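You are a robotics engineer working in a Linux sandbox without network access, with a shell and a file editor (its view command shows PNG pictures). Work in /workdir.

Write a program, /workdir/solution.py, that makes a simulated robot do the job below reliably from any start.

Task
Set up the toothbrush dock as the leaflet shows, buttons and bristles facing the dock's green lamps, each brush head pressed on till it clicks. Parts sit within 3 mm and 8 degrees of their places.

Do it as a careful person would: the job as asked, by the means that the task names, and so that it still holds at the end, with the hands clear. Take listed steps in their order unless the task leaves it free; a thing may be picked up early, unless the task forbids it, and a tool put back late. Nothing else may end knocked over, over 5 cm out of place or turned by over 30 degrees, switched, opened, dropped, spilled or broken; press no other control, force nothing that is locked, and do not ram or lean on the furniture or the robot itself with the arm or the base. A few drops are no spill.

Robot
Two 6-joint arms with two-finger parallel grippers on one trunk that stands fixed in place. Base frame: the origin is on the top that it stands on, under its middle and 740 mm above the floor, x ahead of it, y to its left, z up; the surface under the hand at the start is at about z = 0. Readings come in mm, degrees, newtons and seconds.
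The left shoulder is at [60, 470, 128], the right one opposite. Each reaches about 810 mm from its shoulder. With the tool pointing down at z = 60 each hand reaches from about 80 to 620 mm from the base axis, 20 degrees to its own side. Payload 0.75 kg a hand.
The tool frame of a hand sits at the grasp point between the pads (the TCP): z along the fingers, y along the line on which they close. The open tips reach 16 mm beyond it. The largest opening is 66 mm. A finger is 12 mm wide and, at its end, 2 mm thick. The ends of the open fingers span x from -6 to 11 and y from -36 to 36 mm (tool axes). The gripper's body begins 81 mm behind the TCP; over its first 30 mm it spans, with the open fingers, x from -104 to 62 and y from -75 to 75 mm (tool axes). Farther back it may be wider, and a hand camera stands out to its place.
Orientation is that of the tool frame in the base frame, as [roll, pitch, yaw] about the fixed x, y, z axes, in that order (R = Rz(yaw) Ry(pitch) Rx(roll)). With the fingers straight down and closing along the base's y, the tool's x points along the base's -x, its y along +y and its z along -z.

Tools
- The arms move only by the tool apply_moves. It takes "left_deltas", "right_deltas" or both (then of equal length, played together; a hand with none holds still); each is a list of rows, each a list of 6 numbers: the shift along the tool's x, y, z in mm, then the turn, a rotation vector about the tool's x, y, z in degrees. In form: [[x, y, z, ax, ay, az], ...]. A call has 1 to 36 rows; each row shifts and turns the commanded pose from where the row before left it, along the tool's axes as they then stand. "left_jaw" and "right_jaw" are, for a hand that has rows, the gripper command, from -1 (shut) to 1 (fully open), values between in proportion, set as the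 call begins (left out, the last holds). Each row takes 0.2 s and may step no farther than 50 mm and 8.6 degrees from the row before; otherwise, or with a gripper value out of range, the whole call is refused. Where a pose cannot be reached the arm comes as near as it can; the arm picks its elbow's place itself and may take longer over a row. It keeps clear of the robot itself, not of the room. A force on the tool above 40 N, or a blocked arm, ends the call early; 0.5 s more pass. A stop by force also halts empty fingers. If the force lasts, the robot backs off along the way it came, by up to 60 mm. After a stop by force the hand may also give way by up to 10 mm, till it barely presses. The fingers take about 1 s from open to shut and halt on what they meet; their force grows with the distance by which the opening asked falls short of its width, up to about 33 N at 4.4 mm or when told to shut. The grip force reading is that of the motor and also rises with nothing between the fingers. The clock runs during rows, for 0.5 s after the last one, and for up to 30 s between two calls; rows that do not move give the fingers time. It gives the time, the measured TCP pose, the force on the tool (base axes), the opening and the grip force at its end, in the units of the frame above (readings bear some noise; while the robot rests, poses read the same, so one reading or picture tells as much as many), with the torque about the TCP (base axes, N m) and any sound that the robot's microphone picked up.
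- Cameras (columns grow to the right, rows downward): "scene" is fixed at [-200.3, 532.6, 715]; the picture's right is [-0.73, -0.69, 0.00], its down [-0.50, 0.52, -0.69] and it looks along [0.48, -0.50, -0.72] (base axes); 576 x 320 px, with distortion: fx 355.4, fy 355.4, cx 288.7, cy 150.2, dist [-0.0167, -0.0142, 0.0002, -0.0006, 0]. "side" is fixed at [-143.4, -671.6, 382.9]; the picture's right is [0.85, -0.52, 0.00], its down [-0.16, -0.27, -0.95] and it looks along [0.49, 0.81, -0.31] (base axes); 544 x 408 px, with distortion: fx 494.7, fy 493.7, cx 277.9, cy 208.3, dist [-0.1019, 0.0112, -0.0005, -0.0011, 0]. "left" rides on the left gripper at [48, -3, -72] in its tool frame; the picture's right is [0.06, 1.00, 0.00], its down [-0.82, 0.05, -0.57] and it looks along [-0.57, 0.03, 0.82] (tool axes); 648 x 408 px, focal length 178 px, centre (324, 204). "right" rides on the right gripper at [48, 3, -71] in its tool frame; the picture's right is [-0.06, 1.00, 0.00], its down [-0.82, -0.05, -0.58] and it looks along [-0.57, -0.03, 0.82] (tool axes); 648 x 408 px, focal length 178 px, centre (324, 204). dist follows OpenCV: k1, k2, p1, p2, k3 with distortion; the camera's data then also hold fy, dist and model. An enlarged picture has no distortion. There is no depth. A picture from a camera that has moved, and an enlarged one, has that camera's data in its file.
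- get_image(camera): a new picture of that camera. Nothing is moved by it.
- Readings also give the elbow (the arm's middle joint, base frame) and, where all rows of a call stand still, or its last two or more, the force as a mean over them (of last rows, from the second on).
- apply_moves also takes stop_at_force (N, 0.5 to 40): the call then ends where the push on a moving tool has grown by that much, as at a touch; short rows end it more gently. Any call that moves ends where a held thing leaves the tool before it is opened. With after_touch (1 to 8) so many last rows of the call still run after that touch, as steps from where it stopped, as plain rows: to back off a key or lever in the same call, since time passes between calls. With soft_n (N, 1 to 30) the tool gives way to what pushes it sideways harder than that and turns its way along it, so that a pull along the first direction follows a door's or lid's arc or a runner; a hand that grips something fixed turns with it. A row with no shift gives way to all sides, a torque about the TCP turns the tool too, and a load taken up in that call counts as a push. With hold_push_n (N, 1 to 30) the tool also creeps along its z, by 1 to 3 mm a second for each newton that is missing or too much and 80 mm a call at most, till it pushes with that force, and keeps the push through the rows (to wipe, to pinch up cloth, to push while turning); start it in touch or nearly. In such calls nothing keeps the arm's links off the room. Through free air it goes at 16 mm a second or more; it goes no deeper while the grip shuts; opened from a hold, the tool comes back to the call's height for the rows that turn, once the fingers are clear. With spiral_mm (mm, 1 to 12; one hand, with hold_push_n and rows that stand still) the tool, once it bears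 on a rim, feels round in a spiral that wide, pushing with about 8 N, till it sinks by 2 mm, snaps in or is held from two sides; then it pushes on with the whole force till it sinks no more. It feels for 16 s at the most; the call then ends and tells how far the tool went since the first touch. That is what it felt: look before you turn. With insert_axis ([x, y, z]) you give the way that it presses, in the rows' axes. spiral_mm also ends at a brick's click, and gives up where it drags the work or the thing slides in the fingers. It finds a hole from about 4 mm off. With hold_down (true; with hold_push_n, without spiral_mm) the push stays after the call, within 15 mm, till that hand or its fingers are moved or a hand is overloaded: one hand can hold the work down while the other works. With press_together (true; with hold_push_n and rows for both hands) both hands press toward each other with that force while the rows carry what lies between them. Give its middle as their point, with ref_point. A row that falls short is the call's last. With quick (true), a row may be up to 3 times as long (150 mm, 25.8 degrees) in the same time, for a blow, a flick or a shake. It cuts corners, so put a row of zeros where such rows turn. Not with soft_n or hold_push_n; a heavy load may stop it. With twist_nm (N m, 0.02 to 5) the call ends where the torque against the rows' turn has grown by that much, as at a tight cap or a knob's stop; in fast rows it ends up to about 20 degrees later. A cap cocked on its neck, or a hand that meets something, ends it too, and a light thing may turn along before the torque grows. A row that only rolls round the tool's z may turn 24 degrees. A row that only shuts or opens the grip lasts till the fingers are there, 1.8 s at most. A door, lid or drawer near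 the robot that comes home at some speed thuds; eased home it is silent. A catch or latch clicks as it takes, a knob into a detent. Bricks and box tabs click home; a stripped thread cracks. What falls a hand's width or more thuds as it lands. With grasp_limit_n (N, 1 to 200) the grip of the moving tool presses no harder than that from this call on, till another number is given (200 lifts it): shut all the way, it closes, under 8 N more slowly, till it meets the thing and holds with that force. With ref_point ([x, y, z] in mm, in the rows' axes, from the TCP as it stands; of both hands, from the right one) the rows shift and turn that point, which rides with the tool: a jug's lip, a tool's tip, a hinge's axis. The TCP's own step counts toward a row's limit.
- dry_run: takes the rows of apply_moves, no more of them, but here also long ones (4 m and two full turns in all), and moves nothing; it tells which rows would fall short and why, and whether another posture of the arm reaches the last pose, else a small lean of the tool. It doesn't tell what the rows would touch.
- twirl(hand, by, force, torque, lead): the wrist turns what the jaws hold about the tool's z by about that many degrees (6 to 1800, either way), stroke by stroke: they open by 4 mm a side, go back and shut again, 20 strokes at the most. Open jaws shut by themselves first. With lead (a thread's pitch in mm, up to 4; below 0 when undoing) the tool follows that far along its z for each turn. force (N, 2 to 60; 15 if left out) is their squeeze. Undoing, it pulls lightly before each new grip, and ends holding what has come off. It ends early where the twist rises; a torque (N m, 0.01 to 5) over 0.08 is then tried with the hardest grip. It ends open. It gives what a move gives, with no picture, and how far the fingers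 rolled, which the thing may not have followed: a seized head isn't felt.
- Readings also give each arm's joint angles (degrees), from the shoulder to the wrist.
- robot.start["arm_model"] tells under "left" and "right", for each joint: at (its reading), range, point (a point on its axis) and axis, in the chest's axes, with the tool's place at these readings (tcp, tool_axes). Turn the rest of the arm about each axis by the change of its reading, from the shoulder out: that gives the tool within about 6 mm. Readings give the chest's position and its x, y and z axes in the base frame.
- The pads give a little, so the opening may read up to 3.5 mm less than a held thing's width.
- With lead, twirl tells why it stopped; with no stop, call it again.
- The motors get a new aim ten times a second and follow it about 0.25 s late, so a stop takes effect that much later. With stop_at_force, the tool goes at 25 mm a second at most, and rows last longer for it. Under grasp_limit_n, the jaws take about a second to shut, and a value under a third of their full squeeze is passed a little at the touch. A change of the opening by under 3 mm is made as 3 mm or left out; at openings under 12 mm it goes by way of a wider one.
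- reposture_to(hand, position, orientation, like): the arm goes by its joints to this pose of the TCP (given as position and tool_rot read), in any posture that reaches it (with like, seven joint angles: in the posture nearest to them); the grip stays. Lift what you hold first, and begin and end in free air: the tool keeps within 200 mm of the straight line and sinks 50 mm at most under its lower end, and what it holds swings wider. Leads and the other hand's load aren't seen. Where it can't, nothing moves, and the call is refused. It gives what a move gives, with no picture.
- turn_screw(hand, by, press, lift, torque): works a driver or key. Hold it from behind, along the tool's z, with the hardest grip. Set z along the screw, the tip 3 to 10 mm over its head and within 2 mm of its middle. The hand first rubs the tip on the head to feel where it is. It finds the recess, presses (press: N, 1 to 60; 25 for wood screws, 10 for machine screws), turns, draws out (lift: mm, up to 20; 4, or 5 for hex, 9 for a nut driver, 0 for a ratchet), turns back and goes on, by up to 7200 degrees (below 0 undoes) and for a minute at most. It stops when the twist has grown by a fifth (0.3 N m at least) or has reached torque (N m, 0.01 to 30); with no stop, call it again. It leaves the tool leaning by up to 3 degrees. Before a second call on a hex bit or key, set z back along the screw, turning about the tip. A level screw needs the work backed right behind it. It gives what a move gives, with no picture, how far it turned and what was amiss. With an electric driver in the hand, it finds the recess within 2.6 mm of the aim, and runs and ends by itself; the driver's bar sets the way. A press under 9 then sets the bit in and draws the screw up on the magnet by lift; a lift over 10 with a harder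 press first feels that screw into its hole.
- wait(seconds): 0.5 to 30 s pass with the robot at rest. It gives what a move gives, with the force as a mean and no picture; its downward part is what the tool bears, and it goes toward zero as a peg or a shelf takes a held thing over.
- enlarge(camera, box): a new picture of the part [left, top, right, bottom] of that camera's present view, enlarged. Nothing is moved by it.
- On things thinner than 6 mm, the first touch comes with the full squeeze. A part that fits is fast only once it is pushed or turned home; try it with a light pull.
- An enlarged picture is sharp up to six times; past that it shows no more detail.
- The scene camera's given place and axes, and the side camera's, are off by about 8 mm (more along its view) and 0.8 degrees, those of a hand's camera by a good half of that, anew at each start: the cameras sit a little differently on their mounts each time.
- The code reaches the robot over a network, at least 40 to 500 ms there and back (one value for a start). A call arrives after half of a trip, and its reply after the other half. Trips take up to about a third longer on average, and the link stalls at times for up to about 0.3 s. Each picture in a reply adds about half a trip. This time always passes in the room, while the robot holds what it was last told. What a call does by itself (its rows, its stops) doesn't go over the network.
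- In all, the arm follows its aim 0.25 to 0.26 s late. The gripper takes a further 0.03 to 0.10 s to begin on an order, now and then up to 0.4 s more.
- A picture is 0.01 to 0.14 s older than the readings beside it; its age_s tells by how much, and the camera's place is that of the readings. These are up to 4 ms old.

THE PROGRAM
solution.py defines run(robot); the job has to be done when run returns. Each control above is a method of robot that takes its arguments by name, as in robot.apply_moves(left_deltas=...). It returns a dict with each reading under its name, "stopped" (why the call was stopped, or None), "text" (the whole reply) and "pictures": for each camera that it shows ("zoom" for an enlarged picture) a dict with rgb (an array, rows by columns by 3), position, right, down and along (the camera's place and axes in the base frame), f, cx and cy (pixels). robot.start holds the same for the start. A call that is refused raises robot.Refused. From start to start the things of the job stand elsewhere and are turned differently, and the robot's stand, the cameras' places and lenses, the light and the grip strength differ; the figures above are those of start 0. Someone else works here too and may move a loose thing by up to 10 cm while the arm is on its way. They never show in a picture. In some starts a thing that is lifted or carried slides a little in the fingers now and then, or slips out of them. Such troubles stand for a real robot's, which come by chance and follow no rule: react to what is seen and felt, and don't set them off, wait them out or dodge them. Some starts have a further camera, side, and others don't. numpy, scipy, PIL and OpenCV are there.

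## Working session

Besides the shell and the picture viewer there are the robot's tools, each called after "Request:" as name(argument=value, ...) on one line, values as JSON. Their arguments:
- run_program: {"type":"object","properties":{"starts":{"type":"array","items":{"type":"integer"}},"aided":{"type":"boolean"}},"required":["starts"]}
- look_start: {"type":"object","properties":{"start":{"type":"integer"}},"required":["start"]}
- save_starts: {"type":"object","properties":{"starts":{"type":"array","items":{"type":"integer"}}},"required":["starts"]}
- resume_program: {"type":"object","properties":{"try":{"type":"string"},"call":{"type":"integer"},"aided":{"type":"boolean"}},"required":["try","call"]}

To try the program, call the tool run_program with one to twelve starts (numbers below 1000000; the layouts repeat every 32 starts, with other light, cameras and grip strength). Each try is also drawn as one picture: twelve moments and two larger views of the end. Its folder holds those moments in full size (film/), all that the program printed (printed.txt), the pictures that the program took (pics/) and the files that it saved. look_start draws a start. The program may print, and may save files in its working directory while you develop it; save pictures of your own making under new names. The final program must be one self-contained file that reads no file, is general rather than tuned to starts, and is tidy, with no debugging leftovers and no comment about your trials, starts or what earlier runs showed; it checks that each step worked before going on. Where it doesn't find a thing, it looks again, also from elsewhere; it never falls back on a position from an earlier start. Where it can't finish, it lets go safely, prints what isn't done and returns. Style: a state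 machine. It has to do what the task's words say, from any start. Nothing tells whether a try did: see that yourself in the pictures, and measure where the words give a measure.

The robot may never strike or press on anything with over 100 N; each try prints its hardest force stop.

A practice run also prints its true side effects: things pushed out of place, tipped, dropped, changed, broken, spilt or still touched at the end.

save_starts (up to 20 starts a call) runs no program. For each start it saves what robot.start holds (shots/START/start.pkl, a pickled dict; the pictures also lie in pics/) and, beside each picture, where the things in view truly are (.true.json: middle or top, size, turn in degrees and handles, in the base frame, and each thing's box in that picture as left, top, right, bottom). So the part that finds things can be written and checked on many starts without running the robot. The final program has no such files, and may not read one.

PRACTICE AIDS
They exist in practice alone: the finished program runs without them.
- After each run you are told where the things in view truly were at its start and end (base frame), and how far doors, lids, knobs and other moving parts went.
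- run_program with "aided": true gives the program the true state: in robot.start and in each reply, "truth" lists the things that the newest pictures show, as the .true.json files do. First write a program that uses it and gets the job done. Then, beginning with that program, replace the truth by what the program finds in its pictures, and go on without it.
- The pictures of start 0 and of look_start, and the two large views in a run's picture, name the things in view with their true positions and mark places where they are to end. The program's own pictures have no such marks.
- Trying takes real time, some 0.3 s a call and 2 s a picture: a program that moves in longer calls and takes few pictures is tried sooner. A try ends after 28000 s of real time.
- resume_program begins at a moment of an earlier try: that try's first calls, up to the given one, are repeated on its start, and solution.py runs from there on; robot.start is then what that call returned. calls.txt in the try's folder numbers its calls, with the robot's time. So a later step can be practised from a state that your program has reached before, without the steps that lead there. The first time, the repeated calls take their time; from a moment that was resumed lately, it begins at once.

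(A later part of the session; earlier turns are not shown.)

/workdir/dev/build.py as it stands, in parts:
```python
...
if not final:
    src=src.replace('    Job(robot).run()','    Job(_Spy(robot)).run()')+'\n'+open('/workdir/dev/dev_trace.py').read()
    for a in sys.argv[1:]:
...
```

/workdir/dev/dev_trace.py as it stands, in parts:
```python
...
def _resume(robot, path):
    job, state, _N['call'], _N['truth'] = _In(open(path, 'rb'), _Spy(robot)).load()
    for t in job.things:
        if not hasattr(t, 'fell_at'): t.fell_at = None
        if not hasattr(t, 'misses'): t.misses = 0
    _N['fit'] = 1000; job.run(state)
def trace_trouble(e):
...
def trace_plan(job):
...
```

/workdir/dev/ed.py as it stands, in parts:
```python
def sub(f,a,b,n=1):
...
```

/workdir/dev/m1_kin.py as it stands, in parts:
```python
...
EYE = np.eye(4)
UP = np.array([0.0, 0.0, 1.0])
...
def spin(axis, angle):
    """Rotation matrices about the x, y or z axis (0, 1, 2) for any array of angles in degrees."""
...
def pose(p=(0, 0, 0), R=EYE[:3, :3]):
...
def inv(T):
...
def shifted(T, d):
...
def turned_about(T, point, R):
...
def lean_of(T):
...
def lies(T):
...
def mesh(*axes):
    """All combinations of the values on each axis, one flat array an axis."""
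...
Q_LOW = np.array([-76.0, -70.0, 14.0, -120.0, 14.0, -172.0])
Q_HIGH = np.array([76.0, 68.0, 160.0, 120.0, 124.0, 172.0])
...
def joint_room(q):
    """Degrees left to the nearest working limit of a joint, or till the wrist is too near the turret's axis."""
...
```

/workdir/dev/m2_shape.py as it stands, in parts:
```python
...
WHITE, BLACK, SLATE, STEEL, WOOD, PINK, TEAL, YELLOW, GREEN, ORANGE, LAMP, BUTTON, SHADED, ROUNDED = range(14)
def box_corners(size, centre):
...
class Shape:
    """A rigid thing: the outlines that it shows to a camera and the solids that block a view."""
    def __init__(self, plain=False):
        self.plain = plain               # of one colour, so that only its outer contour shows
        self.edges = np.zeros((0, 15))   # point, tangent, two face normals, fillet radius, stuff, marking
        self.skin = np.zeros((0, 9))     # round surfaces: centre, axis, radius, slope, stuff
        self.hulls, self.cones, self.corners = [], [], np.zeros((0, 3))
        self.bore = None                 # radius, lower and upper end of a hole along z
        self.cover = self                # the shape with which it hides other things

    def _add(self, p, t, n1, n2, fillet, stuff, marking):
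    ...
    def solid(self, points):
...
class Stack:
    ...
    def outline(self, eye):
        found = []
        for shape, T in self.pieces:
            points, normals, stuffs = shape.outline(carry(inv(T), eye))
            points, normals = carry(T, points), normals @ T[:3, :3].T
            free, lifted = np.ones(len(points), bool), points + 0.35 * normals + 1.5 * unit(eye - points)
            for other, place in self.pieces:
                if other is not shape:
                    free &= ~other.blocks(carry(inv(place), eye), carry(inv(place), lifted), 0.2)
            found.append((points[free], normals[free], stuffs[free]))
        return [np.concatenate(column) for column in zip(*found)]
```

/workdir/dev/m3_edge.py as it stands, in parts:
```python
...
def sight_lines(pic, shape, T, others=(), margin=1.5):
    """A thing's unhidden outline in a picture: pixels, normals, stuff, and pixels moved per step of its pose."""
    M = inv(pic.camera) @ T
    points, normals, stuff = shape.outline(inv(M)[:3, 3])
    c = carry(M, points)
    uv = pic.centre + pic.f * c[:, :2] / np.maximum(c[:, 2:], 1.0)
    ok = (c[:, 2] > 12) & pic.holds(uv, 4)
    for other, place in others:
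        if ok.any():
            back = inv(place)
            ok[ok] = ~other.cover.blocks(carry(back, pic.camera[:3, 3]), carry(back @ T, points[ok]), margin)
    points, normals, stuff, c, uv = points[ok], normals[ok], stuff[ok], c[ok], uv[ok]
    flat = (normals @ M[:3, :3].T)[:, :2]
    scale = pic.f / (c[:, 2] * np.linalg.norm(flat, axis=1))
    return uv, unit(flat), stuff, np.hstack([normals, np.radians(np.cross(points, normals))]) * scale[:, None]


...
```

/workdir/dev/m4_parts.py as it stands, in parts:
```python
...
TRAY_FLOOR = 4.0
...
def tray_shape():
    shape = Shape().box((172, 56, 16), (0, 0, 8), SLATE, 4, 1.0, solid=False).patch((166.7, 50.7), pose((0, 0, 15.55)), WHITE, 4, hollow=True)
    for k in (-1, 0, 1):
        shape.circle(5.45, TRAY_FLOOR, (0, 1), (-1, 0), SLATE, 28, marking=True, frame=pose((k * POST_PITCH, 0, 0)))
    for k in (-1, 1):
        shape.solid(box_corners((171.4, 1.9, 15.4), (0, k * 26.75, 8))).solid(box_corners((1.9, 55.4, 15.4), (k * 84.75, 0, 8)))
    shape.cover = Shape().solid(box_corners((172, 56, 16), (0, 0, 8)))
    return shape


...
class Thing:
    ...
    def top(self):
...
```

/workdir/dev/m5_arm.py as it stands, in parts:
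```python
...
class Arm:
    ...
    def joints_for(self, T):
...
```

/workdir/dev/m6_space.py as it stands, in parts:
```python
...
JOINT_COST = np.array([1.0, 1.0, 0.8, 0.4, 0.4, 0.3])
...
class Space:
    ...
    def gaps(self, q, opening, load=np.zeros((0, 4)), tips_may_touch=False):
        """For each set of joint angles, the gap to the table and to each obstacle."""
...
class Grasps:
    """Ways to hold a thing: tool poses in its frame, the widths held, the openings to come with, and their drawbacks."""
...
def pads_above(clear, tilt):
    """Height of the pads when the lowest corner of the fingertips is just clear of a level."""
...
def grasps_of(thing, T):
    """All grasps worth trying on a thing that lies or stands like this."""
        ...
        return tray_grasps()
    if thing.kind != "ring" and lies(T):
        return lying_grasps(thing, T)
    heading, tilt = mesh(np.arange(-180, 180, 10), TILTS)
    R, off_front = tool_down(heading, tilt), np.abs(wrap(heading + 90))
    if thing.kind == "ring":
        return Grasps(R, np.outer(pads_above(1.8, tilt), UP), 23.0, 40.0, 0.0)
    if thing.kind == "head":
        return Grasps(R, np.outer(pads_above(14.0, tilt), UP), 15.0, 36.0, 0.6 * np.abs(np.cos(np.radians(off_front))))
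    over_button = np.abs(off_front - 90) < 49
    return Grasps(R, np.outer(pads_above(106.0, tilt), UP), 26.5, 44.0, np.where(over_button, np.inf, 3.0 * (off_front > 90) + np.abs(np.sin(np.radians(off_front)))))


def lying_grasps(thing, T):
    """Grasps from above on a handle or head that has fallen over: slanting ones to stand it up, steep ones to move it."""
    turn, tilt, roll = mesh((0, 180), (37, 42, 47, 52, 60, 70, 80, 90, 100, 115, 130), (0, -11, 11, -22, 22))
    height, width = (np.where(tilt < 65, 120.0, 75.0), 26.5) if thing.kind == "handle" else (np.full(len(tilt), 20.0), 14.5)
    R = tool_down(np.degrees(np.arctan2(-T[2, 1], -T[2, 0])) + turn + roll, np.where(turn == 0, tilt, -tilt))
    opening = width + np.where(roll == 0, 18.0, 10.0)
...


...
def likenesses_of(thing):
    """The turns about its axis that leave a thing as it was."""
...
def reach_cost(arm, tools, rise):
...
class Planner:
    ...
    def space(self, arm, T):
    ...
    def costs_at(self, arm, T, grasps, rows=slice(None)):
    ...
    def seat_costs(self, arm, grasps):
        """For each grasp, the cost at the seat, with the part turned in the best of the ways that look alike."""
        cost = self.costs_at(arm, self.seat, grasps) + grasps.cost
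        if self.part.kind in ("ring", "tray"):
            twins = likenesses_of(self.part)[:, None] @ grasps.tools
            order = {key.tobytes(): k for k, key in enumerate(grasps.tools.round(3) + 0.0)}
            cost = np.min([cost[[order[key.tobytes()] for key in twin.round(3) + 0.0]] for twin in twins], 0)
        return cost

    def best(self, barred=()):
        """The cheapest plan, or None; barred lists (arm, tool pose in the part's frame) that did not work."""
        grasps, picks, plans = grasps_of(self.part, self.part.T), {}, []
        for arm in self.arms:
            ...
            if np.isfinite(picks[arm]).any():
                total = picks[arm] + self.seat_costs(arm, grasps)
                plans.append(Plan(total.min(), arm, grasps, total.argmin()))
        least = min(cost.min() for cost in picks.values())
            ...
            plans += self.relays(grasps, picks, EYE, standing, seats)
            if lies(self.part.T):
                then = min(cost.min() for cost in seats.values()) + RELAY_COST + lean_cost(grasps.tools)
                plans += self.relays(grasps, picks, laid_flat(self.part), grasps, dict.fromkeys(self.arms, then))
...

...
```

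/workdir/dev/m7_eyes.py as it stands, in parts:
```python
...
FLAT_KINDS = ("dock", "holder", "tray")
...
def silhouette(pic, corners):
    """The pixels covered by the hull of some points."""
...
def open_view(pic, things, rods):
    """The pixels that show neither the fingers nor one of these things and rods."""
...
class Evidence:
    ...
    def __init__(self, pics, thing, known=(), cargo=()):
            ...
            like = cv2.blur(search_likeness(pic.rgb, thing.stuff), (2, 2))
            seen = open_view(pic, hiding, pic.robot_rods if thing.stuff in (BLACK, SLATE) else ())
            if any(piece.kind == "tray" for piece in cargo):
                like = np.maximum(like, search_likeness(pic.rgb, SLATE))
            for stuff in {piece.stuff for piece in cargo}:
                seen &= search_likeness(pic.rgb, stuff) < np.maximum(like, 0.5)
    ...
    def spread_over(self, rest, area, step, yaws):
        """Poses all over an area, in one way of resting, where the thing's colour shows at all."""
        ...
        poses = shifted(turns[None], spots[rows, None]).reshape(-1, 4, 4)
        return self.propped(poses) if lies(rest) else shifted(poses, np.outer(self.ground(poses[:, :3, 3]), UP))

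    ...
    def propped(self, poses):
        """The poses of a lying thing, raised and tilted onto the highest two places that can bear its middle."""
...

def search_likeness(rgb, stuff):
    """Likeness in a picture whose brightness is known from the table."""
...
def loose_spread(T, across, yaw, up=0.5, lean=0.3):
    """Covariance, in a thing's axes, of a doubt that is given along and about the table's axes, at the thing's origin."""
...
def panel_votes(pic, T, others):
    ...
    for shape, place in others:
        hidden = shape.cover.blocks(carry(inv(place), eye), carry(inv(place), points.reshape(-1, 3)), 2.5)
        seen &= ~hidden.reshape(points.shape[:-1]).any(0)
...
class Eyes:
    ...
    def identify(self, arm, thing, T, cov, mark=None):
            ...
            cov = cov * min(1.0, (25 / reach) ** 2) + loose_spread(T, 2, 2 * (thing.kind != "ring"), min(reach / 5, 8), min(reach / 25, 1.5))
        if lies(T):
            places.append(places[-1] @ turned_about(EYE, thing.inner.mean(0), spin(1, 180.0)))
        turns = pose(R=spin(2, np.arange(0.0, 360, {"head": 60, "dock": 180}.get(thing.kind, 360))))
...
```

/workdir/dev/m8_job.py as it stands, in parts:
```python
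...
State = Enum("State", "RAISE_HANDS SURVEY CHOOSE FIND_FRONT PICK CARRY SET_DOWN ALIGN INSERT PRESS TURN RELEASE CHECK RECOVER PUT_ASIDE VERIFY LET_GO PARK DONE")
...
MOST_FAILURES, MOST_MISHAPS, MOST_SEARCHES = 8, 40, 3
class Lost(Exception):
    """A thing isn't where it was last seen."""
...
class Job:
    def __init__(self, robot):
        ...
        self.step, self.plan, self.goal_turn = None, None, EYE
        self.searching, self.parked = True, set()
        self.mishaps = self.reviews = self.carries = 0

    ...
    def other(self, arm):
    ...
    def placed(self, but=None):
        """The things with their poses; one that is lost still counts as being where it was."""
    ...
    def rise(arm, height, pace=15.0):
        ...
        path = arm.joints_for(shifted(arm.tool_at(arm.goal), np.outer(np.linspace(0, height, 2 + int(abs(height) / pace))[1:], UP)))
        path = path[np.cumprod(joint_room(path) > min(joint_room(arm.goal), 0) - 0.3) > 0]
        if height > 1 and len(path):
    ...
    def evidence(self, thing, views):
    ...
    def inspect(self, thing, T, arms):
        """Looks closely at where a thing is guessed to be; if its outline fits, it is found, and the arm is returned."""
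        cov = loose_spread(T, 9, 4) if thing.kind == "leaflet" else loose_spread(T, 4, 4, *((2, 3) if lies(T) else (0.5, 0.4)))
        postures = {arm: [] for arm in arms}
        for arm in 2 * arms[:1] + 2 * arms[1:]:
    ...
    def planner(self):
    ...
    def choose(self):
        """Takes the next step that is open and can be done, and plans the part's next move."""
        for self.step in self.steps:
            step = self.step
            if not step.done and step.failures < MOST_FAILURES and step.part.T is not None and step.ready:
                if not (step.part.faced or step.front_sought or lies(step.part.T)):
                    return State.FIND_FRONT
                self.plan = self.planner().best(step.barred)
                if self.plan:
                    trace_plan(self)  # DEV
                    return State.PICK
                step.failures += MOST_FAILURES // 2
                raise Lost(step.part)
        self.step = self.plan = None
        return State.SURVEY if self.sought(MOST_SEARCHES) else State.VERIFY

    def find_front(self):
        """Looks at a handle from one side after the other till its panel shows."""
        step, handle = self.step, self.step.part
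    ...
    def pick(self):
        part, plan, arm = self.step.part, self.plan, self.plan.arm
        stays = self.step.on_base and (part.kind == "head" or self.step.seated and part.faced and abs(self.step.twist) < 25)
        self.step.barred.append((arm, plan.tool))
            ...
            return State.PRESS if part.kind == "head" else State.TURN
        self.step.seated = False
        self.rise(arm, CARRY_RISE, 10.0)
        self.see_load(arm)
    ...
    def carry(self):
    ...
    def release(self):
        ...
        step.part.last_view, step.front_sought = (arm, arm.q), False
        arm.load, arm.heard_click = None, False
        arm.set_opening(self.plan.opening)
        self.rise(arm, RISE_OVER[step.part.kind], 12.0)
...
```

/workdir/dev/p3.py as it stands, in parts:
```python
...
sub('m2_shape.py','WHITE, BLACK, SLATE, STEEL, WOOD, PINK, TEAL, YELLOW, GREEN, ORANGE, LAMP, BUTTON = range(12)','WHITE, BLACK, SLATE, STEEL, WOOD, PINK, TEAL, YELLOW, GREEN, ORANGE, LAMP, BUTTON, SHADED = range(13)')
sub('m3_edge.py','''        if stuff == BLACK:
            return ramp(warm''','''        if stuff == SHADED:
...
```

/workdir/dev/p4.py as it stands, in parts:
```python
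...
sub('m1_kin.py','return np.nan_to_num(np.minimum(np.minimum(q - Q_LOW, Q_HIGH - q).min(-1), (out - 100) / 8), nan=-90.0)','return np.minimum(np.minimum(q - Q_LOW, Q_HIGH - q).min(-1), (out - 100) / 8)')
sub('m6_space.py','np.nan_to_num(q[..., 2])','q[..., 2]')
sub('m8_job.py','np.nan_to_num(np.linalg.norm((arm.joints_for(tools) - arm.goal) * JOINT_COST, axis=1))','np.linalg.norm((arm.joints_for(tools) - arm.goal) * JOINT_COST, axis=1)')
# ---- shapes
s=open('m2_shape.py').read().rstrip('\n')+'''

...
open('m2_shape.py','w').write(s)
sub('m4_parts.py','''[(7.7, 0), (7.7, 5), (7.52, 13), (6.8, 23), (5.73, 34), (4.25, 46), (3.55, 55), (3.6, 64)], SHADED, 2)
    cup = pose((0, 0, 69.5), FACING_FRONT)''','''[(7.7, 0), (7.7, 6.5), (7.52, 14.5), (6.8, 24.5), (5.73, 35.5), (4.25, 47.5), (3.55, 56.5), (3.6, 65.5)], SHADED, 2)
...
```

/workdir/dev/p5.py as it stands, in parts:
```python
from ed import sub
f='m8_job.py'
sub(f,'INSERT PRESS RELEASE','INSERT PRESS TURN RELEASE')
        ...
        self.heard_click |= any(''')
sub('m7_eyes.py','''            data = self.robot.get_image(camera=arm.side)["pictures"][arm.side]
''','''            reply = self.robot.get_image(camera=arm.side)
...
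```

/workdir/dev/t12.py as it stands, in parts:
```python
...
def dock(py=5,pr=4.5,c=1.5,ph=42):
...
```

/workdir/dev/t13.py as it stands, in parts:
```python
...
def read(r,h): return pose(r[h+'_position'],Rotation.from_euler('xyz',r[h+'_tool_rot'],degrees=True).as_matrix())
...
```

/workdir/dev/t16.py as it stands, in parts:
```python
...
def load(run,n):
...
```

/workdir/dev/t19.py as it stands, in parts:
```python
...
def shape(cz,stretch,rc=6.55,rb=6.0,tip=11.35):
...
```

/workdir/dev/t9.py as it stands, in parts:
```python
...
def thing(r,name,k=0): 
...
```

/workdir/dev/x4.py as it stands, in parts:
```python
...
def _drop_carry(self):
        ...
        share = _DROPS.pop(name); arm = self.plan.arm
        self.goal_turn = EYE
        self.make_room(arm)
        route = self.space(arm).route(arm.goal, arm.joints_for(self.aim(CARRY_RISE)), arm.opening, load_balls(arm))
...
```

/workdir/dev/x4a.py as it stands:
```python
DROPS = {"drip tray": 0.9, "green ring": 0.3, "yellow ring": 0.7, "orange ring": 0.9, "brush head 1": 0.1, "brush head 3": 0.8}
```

View /tmp/a.png

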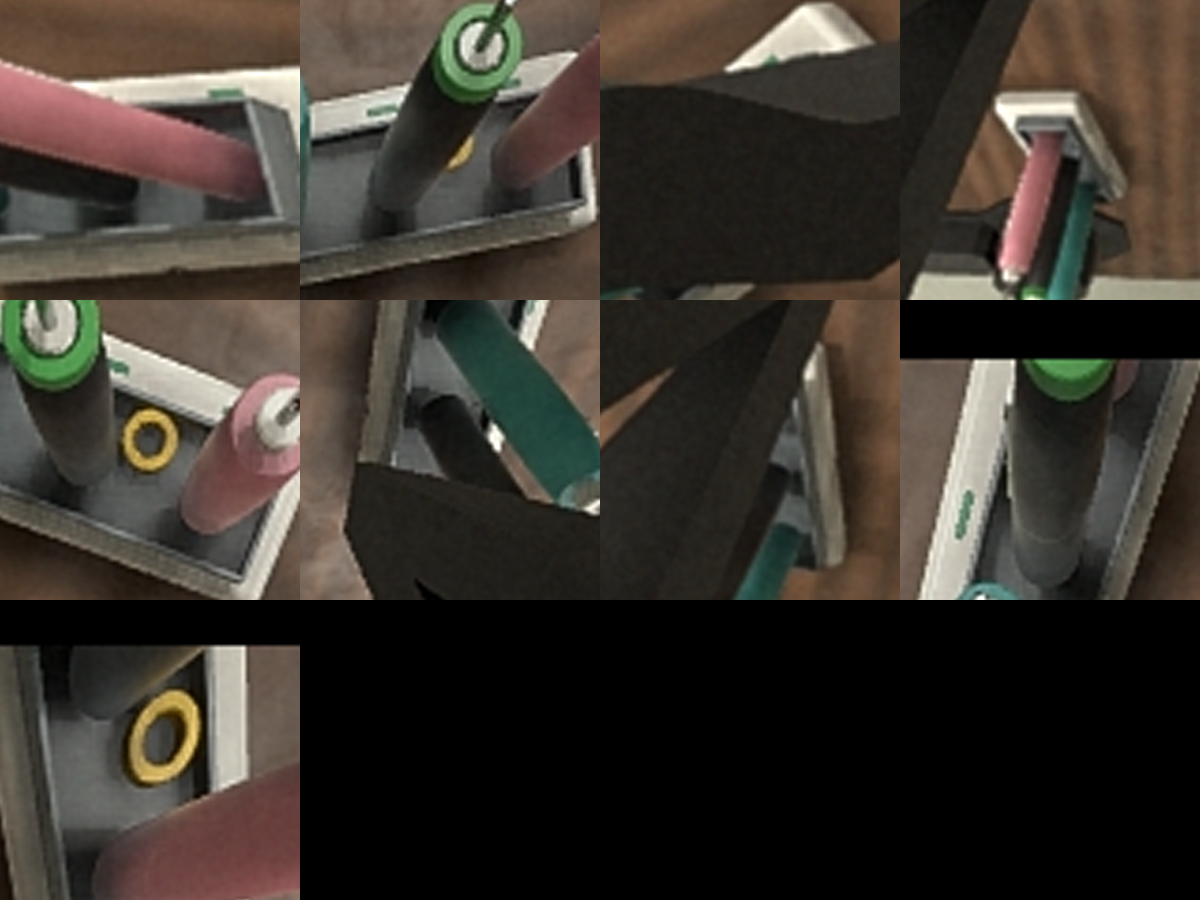

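```bash
cd /workdir/dev && cat > /tmp/e7.py <<'EOF'
from ed import sub
sub('m4_parts.py','''    shape.cover = Shape().solid(box_corners((172, 56, 16), (0, 0, 8)))
    return shape
''','''    return shape.solid(box_corners((171.4, 55.4, 3.4), (0, 0, 2)))
''')
sub('m2_shape.py','''        self.cover = self                # the shape with which it hides other things
''','')
sub('m3_edge.py','other.cover.blocks','other.blocks')
sub('m7_eyes.py','shape.cover.blocks','shape.blocks',2)
s=open('/workdir/dev/m7_eyes.py').read()
a=s.index('        return self.propped(poses) if'); b=s.index('def search_likeness')
s=s[:a]+'''        return self.rested(poses) if self.floors and len(poses) else poses

    def ground(self, points):
        """The height of what lies beneath these points."""
        heights, slack = np.zeros(points.shape[:-1]), 10.0 if self.thing.kind == "tray" else 3.0
        for floor in self.floors:
            local = carry(inv(floor.T), points)[..., :2]
            tops = [((np.abs(local) < floor.size[:2] / 2).all(-1), TRAY_FLOOR if floor.kind == "tray" else floor.size[2])]
            tops += [((np.abs(local - place[:2, 3]) < np.maximum(half[:2], slack)).all(-1), place[2, 3] + half[2]) for place, half in floor.boxes]
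            tops += [(np.linalg.norm(local - top[:2], axis=-1) < radius + slack, top[2] + radius) for _, top, radius in floor.rods]
            heights = np.maximum(heights, np.max([over * (floor.T[2, 3] + height) for over, height in tops], 0))
        return heights

    def rested(self, poses):
        """Poses on the table, raised and tilted so that the thing lies as low as it can on what is beneath it."""
        points = carry(poses, self.thing.inner)
        middles, heights = points.mean(1), self.ground(points)
        rises, slopes = heights.max(1), np.zeros((len(poses), 2))
        rows = np.flatnonzero(np.ptp(heights, axis=1) > 0)
        heights, levers = heights[rows], (points - middles[:, None])[rows, :, :2]
        for slope in np.column_stack(mesh(*[np.linspace(-0.56, 0.56, 15)] * 2)):
            rise = (heights - levers @ slope).max(1) + 5 * slope @ slope
            lower = rise < rises[rows]
            rises[rows[lower]], slopes[rows[lower]] = rise[lower], slope
        x, y = np.degrees(np.arctan(slopes.T))
        return shifted(turned_about(poses, middles, spin(0, y) @ spin(1, -x)), np.outer(rises, UP))


'''+s[b:]
open('/workdir/dev/m7_eyes.py','w').write(s)
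sub('m8_job.py','''        cov = loose_spread(T, 9, 4) if thing.kind == "leaflet" else loose_spread(T, 4, 4, *((2, 3) if lies(T) else (0.5, 0.4)))
''','''        propped = thing.fell_at is not None and thing.rests_on is None and (lean_of(T) > 1 or T[2, 3] > 1)
        cov = loose_spread(T, 9, 4) if thing.kind == "leaflet" else loose_spread(T, 4, 4, *((4, 4) if propped or lies(T) else (0.5, 0.4)))
''')
sub('m6_space.py','''        return Grasps(R, np.outer(pads_above(1.8, tilt), UP), 23.0, 40.0, 0.0)
''','''        pads = np.outer(pads_above(1.8, tilt), UP)
        return Grasps(R, pads, 23.0, 40.0, 0.0) + Grasps(R, pads, 23.0, 28.0, 12.0)
''')
sub('m8_job.py','''        path = path[np.cumprod''','''        path[:, 0] = np.clip(path[:, 0], Q_LOW[0], Q_HIGH[0])
        path = path[np.cumprod''')
EOF
PYTHONPATH=. python3 /tmp/e7.py; python3 build.py x4a.py x4.py; cat > t41.py <<'EOF'
from t16 import *
import time
job=load('028_start10',539); job.step=job.steps[5]; r=job.step.part; print(r.name)
D=job.dock.T
for x,y in [(-27,-6.8),(-30,5),(-30,17),(30,-8),(25,18),(-73,-8),(10,-31),(0,-35),(-95,0),(30,38),(0,56),(0,-56),(30,-70)]:
    z=28 if abs(y-5.4)<20 and abs(x)<80 else 24 if abs(y)<42 else 0
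    r.T=D@S.pose((x,y,z)); t=time.time(); P=job.planner(); p=P.best()
    g=S.grasps_of(r,r.T); a=job.arms[1]; sp=P.space(a,r.T); q=a.joints_for(r.T@g.tools); ok=(S.joint_room(q)>0.6)&(g.opening<30); G=sp.gaps(q[ok],28.,tips_may_touch=True).min(1)
    print((x,y,z), round(G.max(),1), p and (round(p.cost,1),p.arm.side,p.opening,round(180-S.lean_of(r.T@p.tool)),p.spot is None), round(time.time()-t,1))
EOF
python3 t41.py
```

```text
2433 lines
yellow ring
(-27, -6.8, 28) -11.9 None 0.0
(-30, 5, 28) -5.9 None 0.0
(-30, 17, 28) 0.1 None 0.0
(30, -8, 28) -12.6 None 0.0
(25, 18, 28) -0.6 None 0.1
(-73, -8, 28) -11.0 None 0.0
(10, -31, 24) -13.3 None 0.0
(0, -35, 24) -12.7 None 0.0
(-95, 0, 24) -1.3 None 0.0
(30, 38, 24) -0.9 None 0.1
(0, 56, 0) 3.7 (np.float64(25.8), 'right', np.float64(40.0), 20, True) 0.2
(0, -56, 0) -13.7 None 0.0
(30, -70, 0) -8.0 None 0.0
```

```bash
cd /workdir/dev && cat > /tmp/e8.py <<'EOF'
from ed import sub
sub('m6_space.py','''        cost = self.costs_at(arm, self.seat, grasps) + grasps.cost
        if self.part.kind in ("ring", "tray"):
            twins = likenesses_of(self.part)[:, None] @ grasps.tools
            order = {key.tobytes(): k for k, key in enumerate(grasps.tools.round(3) + 0.0)}
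            cost = np.min([cost[[order[key.tobytes()] for key in twin.round(3) + 0.0]] for twin in twins], 0)
        return cost

    def best(self, barred=()):
        """The cheapest plan, or None; barred lists (arm, tool pose in the part's frame) that did not work."""
''','''        if self.seat is None:
            return grasps.cost
        cost = self.costs_at(arm, self.seat, grasps) + grasps.cost
        keys = [list(zip(map(np.ndarray.tobytes, (turn @ grasps.tools).round(3) + 0.0), grasps.opening)) for turn in likenesses_of(self.part)]
        known = dict(zip(keys[0], cost))
        return np.min([[known.get(key, np.inf) for key in twins] for twins in keys], 0)

    def best(self, barred=(), aside=False):
        """The cheapest plan, or None, to the seat or else just aside; barred lists (arm, tool pose in the part's frame) that did not work."""
''')
sub('m6_space.py','''                total = picks[arm] + self.seat_costs(arm, grasps)
''','''                total = picks[arm] + (np.inf if aside else self.seat_costs(arm, grasps))
''')
sub('m6_space.py','''            if lies(self.part.T):
                then''','''            if lies(self.part.T) and self.part.kind != "ring":
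                then''')
sub('m6_space.py','''    if thing.kind != "ring" and lies(T):
''','''    if lies(T):
''')
sub('m6_space.py','''    """Grasps from above on a handle or head that has fallen over:''','''    """Grasps from above on a round part that has fallen over:''')
sub('m6_space.py','''    height, width = (np.where(tilt < 65, 120.0, 75.0), 26.5) if thing.kind == "handle" else (np.full(len(tilt), 20.0), 14.5)
''','''    height, width = {"handle": (np.where(tilt < 65, 120.0, 75.0), 26.5), "head": (0 * tilt + 20.0, 14.5), "ring": (pads_above(1.8, tilt), 23.0)}[thing.kind]
''')
sub('m7_eyes.py','''    if thing.kind == "ring":
        return evidence.best(evidence.spread_over(EYE, area, 3, [0]))
    if thing.kind not in ("handle", "head"):
        return evidence.best(evidence.spread_over(EYE, area, 7, np.arange(0, 180, 6)))
    lying = pose((0, 0, thing.size[0] / 2), spin(0, -90.0))
''','''    if thing.kind in FLAT_KINDS:
        return evidence.best(evidence.spread_over(EYE, area, 7, np.arange(0, 180, 6)))
    lying = pose((0, 0, thing.size[0] / 2), spin(0, -90.0))
    if thing.kind == "ring":
        on_edge = evidence.best(evidence.spread_over(lying, area, 3, all_round[:18]), 1) if thing.fell_at is not None else []
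        return evidence.best(evidence.spread_over(EYE, area, 3, [0])) + on_edge
''')
sub('m7_eyes.py','''            seen = open_view(pic, hiding, pic.robot_rods if thing.stuff in (BLACK, SLATE) else ())
''','''            seen = open_view(pic, hiding, pic.robot_rods if thing.stuff in (BLACK, SLATE) else ())
            for tray in (floor for floor in self.floors if floor.kind == "tray" and thing.stuff == WHITE):
                seen |= silhouette(pic, carry(tray.T, tray.inner)) & open_view(pic, [other for other in hiding if other.kind != "dock"], ())
''')
sub('m8_job.py','''        """Takes the next step that is open and can be done, and plans the part's next move."""
        for self.step in self.steps:
''','''        """Takes the next step that is open and can be done, and plans the part's next move."""
        for self.step in self.errands[:1]:
            if self.step.part.T is not None and self.step.failures < MOST_FAILURES + 2:
                self.plan = self.planner().best(self.step.barred, aside=True)
                if self.plan:
                    trace_plan(self)  # DEV
                    return State.PICK
        self.errands = []
        for self.step in self.steps:
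''')
sub('m8_job.py','''                step.failures += MOST_FAILURES // 2
                raise Lost(step.part)
''','''                step.failures += 3
                self.errands = self.errands_to_free(step)
                if self.errands:
                    return State.CHOOSE
                raise Lost(step.part)
''')
sub('m8_job.py','''    def find_front(self):
''','''    def errands_to_free(self, step):
        """For a part that is hemmed in: the steps of the fewest handles to take off the dock, and its own; each part goes aside."""
        handles = [other for other in self.steps if other.part.kind == "handle" and other.done]
        handles.sort(key=lambda other: np.linalg.norm(other.part.T[:2, 3] - carry(step.part.T, step.part.middle)[:2]))
        for count in range(1, len(handles) + 1):
            gone = [other.part for other in handles[:count]]
            rest = [(thing, T) for thing, T in self.placed(but=step.part) if thing not in gone]
            if Planner(self.arms, rest, step.part, None).best(aside=True):
                return handles[:count] + [step]
        return []

    def find_front(self):
''')
sub('m8_job.py','''        stays = self.step.on_base and (''','''        stays = self.step.on_base and not self.errands and (''')
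sub('m8_job.py','''        self.step.seated = False
        self.rise''','''        self.step.done = self.step.seated = False
        self.rise''')
sub('m8_job.py','''        arm.load, arm.heard_click = None, False
''','''        arm.load, arm.heard_click, self.errands = None, False, self.errands[1:]
''')
sub('m8_job.py','''        self.searching, self.parked = True, set()
''','''        self.errands = []   # steps whose parts are first to be put aside
        self.searching, self.parked = True, set()
''')
sub('dev_trace.py','''    _N['fit'] = 1000; job.run''','''    if not hasattr(job, 'errands'): job.errands = []
    _N['fit'] = 1000; job.run''')
sub('x4.py','''        self.goal_turn = EYE
''','''        turns = likenesses_of(self.step.part); tools = self.step.seat @ turns @ inv(arm.in_hand)
        self.goal_turn = turns[(reach_cost(arm, tools, 60.) + np.linalg.norm((arm.joints_for(tools) - arm.goal) * JOINT_COST, axis=1) / 150).argmin()]
''')
EOF
PYTHONPATH=. python3 /tmp/e8.py; python3 build.py x4a.py x4.py; cat >> t41.py <<'EOF'
    if not p:
        t=time.time(); print('   ',[s.part.name for s in job.errands_to_free(job.step)], round(time.time()-t,1))
EOF
python3 t41.py
```

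```text
2460 lines
yellow ring
(-27, -6.8, 28) -11.9 None 0.0
    ['black handle', 'pink handle', 'yellow ring'] 0.1
(-30, 5, 28) -5.9 None 0.0
    ['pink handle', 'yellow ring'] 0.4
(-30, 17, 28) 0.1 None 0.0
    ['pink handle', 'yellow ring'] 0.4
(30, -8, 28) -12.6 None 0.0
    ['black handle', 'teal handle', 'yellow ring'] 0.1
(25, 18, 28) -0.6 None 0.1
    ['black handle', 'yellow ring'] 0.4
(-73, -8, 28) -11.0 None 0.0
    ['pink handle', 'yellow ring'] 0.1
(10, -31, 24) -13.3 None 0.0
    ['black handle', 'teal handle', 'yellow ring'] 0.1
(0, -35, 24) -12.7 None 0.0
    ['black handle', 'pink handle', 'teal handle', 'yellow ring'] 0.1
(-95, 0, 24) -1.3 None 0.0
    ['pink handle', 'yellow ring'] 0.1
(30, 38, 24) -0.9 None 0.1
    ['teal handle', 'yellow ring'] 0.1
(0, 56, 0) 3.7 (np.float64(9.8), 'right', np.float64(40.0), 28, True) 0.1
(0, -56, 0) -13.7 None 0.0
    [] 0.0
(30, -70, 0) -8.0 None 0.0
    ['black handle', 'teal handle', 'yellow ring'] 0.1
```

```bash
cd /workdir/dev; ls; wc -l m*.py; cat x4a.py; cat x4.py; ls ../runs | tail -8
```

```text
bak1
bak2
bak3
bak4
black.pkl
build.py
dbg.py
dev_trace.py
dg.sh
ds.py
e1.py
e2.py
e3.py
e4.py
e5.py
e6.py
e7.py
ed.py
fl.sh
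head.txt
heads.pkl
layouts.py
lg.sh
m0_dev.py
m1_kin.py
m2_shape.py
m3_edge.py
m4_parts.py
m5_arm.py
m6_space.py
m7_eyes.py
m8_job.py
mont.py
old_m1.py
old_m8.py
p1.py
p2.py
p3.py
p4.py
p5.py
probe2.py
probe_lib.py
rf.py
sm.sh
t1.py
t10.py
t11.py
t12.py
t13.py
t14.py
t15.py
t16.py
t17.py
t18.py
t19.py
t2.py
t20.py
t21.py
t22.py
t23.py
t24.py
t25.py
t26.py
t27.py
t28.py
t29.py
t3.py
t30.py
t31.py
t32.py
t33.py
t34.py
t35.py
t36.py
t4.py
t40.py
t41.py
t5.py
t6.py
t7.py
t8.py
t9.py
v1.py
vf.py
vv.py
x1.py
x2.py
x3.py
x4.py
x4a.py
     3 m0_dev.py
   187 m1_kin.py
   160 m2_shape.py
   184 m3_edge.py
   206 m4_parts.py
   228 m5_arm.py
   327 m6_space.py
   378 m7_eyes.py
   697 m8_job.py
    15 mont.py
  2385 total
DROPS = {"drip tray": 0.9, "green ring": 0.3, "yellow ring": 0.7, "orange ring": 0.9, "brush head 1": 0.1, "brush head 3": 0.8}
_DROPS = dict(DROPS)
_carry0 = Job.carry
def _drop_carry(self):
    name = self.step.part.name
    if name in _DROPS and self.plan.spot is None:
        share = _DROPS.pop(name); arm = self.plan.arm
        turns = likenesses_of(self.step.part); tools = self.step.seat @ turns @ inv(arm.in_hand)
        self.goal_turn = turns[(reach_cost(arm, tools, 60.) + np.linalg.norm((arm.joints_for(tools) - arm.goal) * JOINT_COST, axis=1) / 150).argmin()]
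        self.make_room(arm)
        route = self.space(arm).route(arm.goal, arm.joints_for(self.aim(CARRY_RISE)), arm.opening, load_balls(arm))
        pts = np.vstack([np.linspace(a, b, 10)[1:] for a, b in zip([arm.goal] + route, route)])
        arm.travel(list(pts[:max(1, int(share * len(pts)))]), 24.0)
        trace('FORCED DROP', name, arm.load.T[:3, 3])
        arm.send([arm.command] * 3, 66.0); arm.send([arm.command] * 7, 0.0)
    return _carry0(self)
Job.carry = _drop_carry
026_start11
027_start13
027_start8
027_start9
028_start10
028_start11
028_start12
028_start14
```

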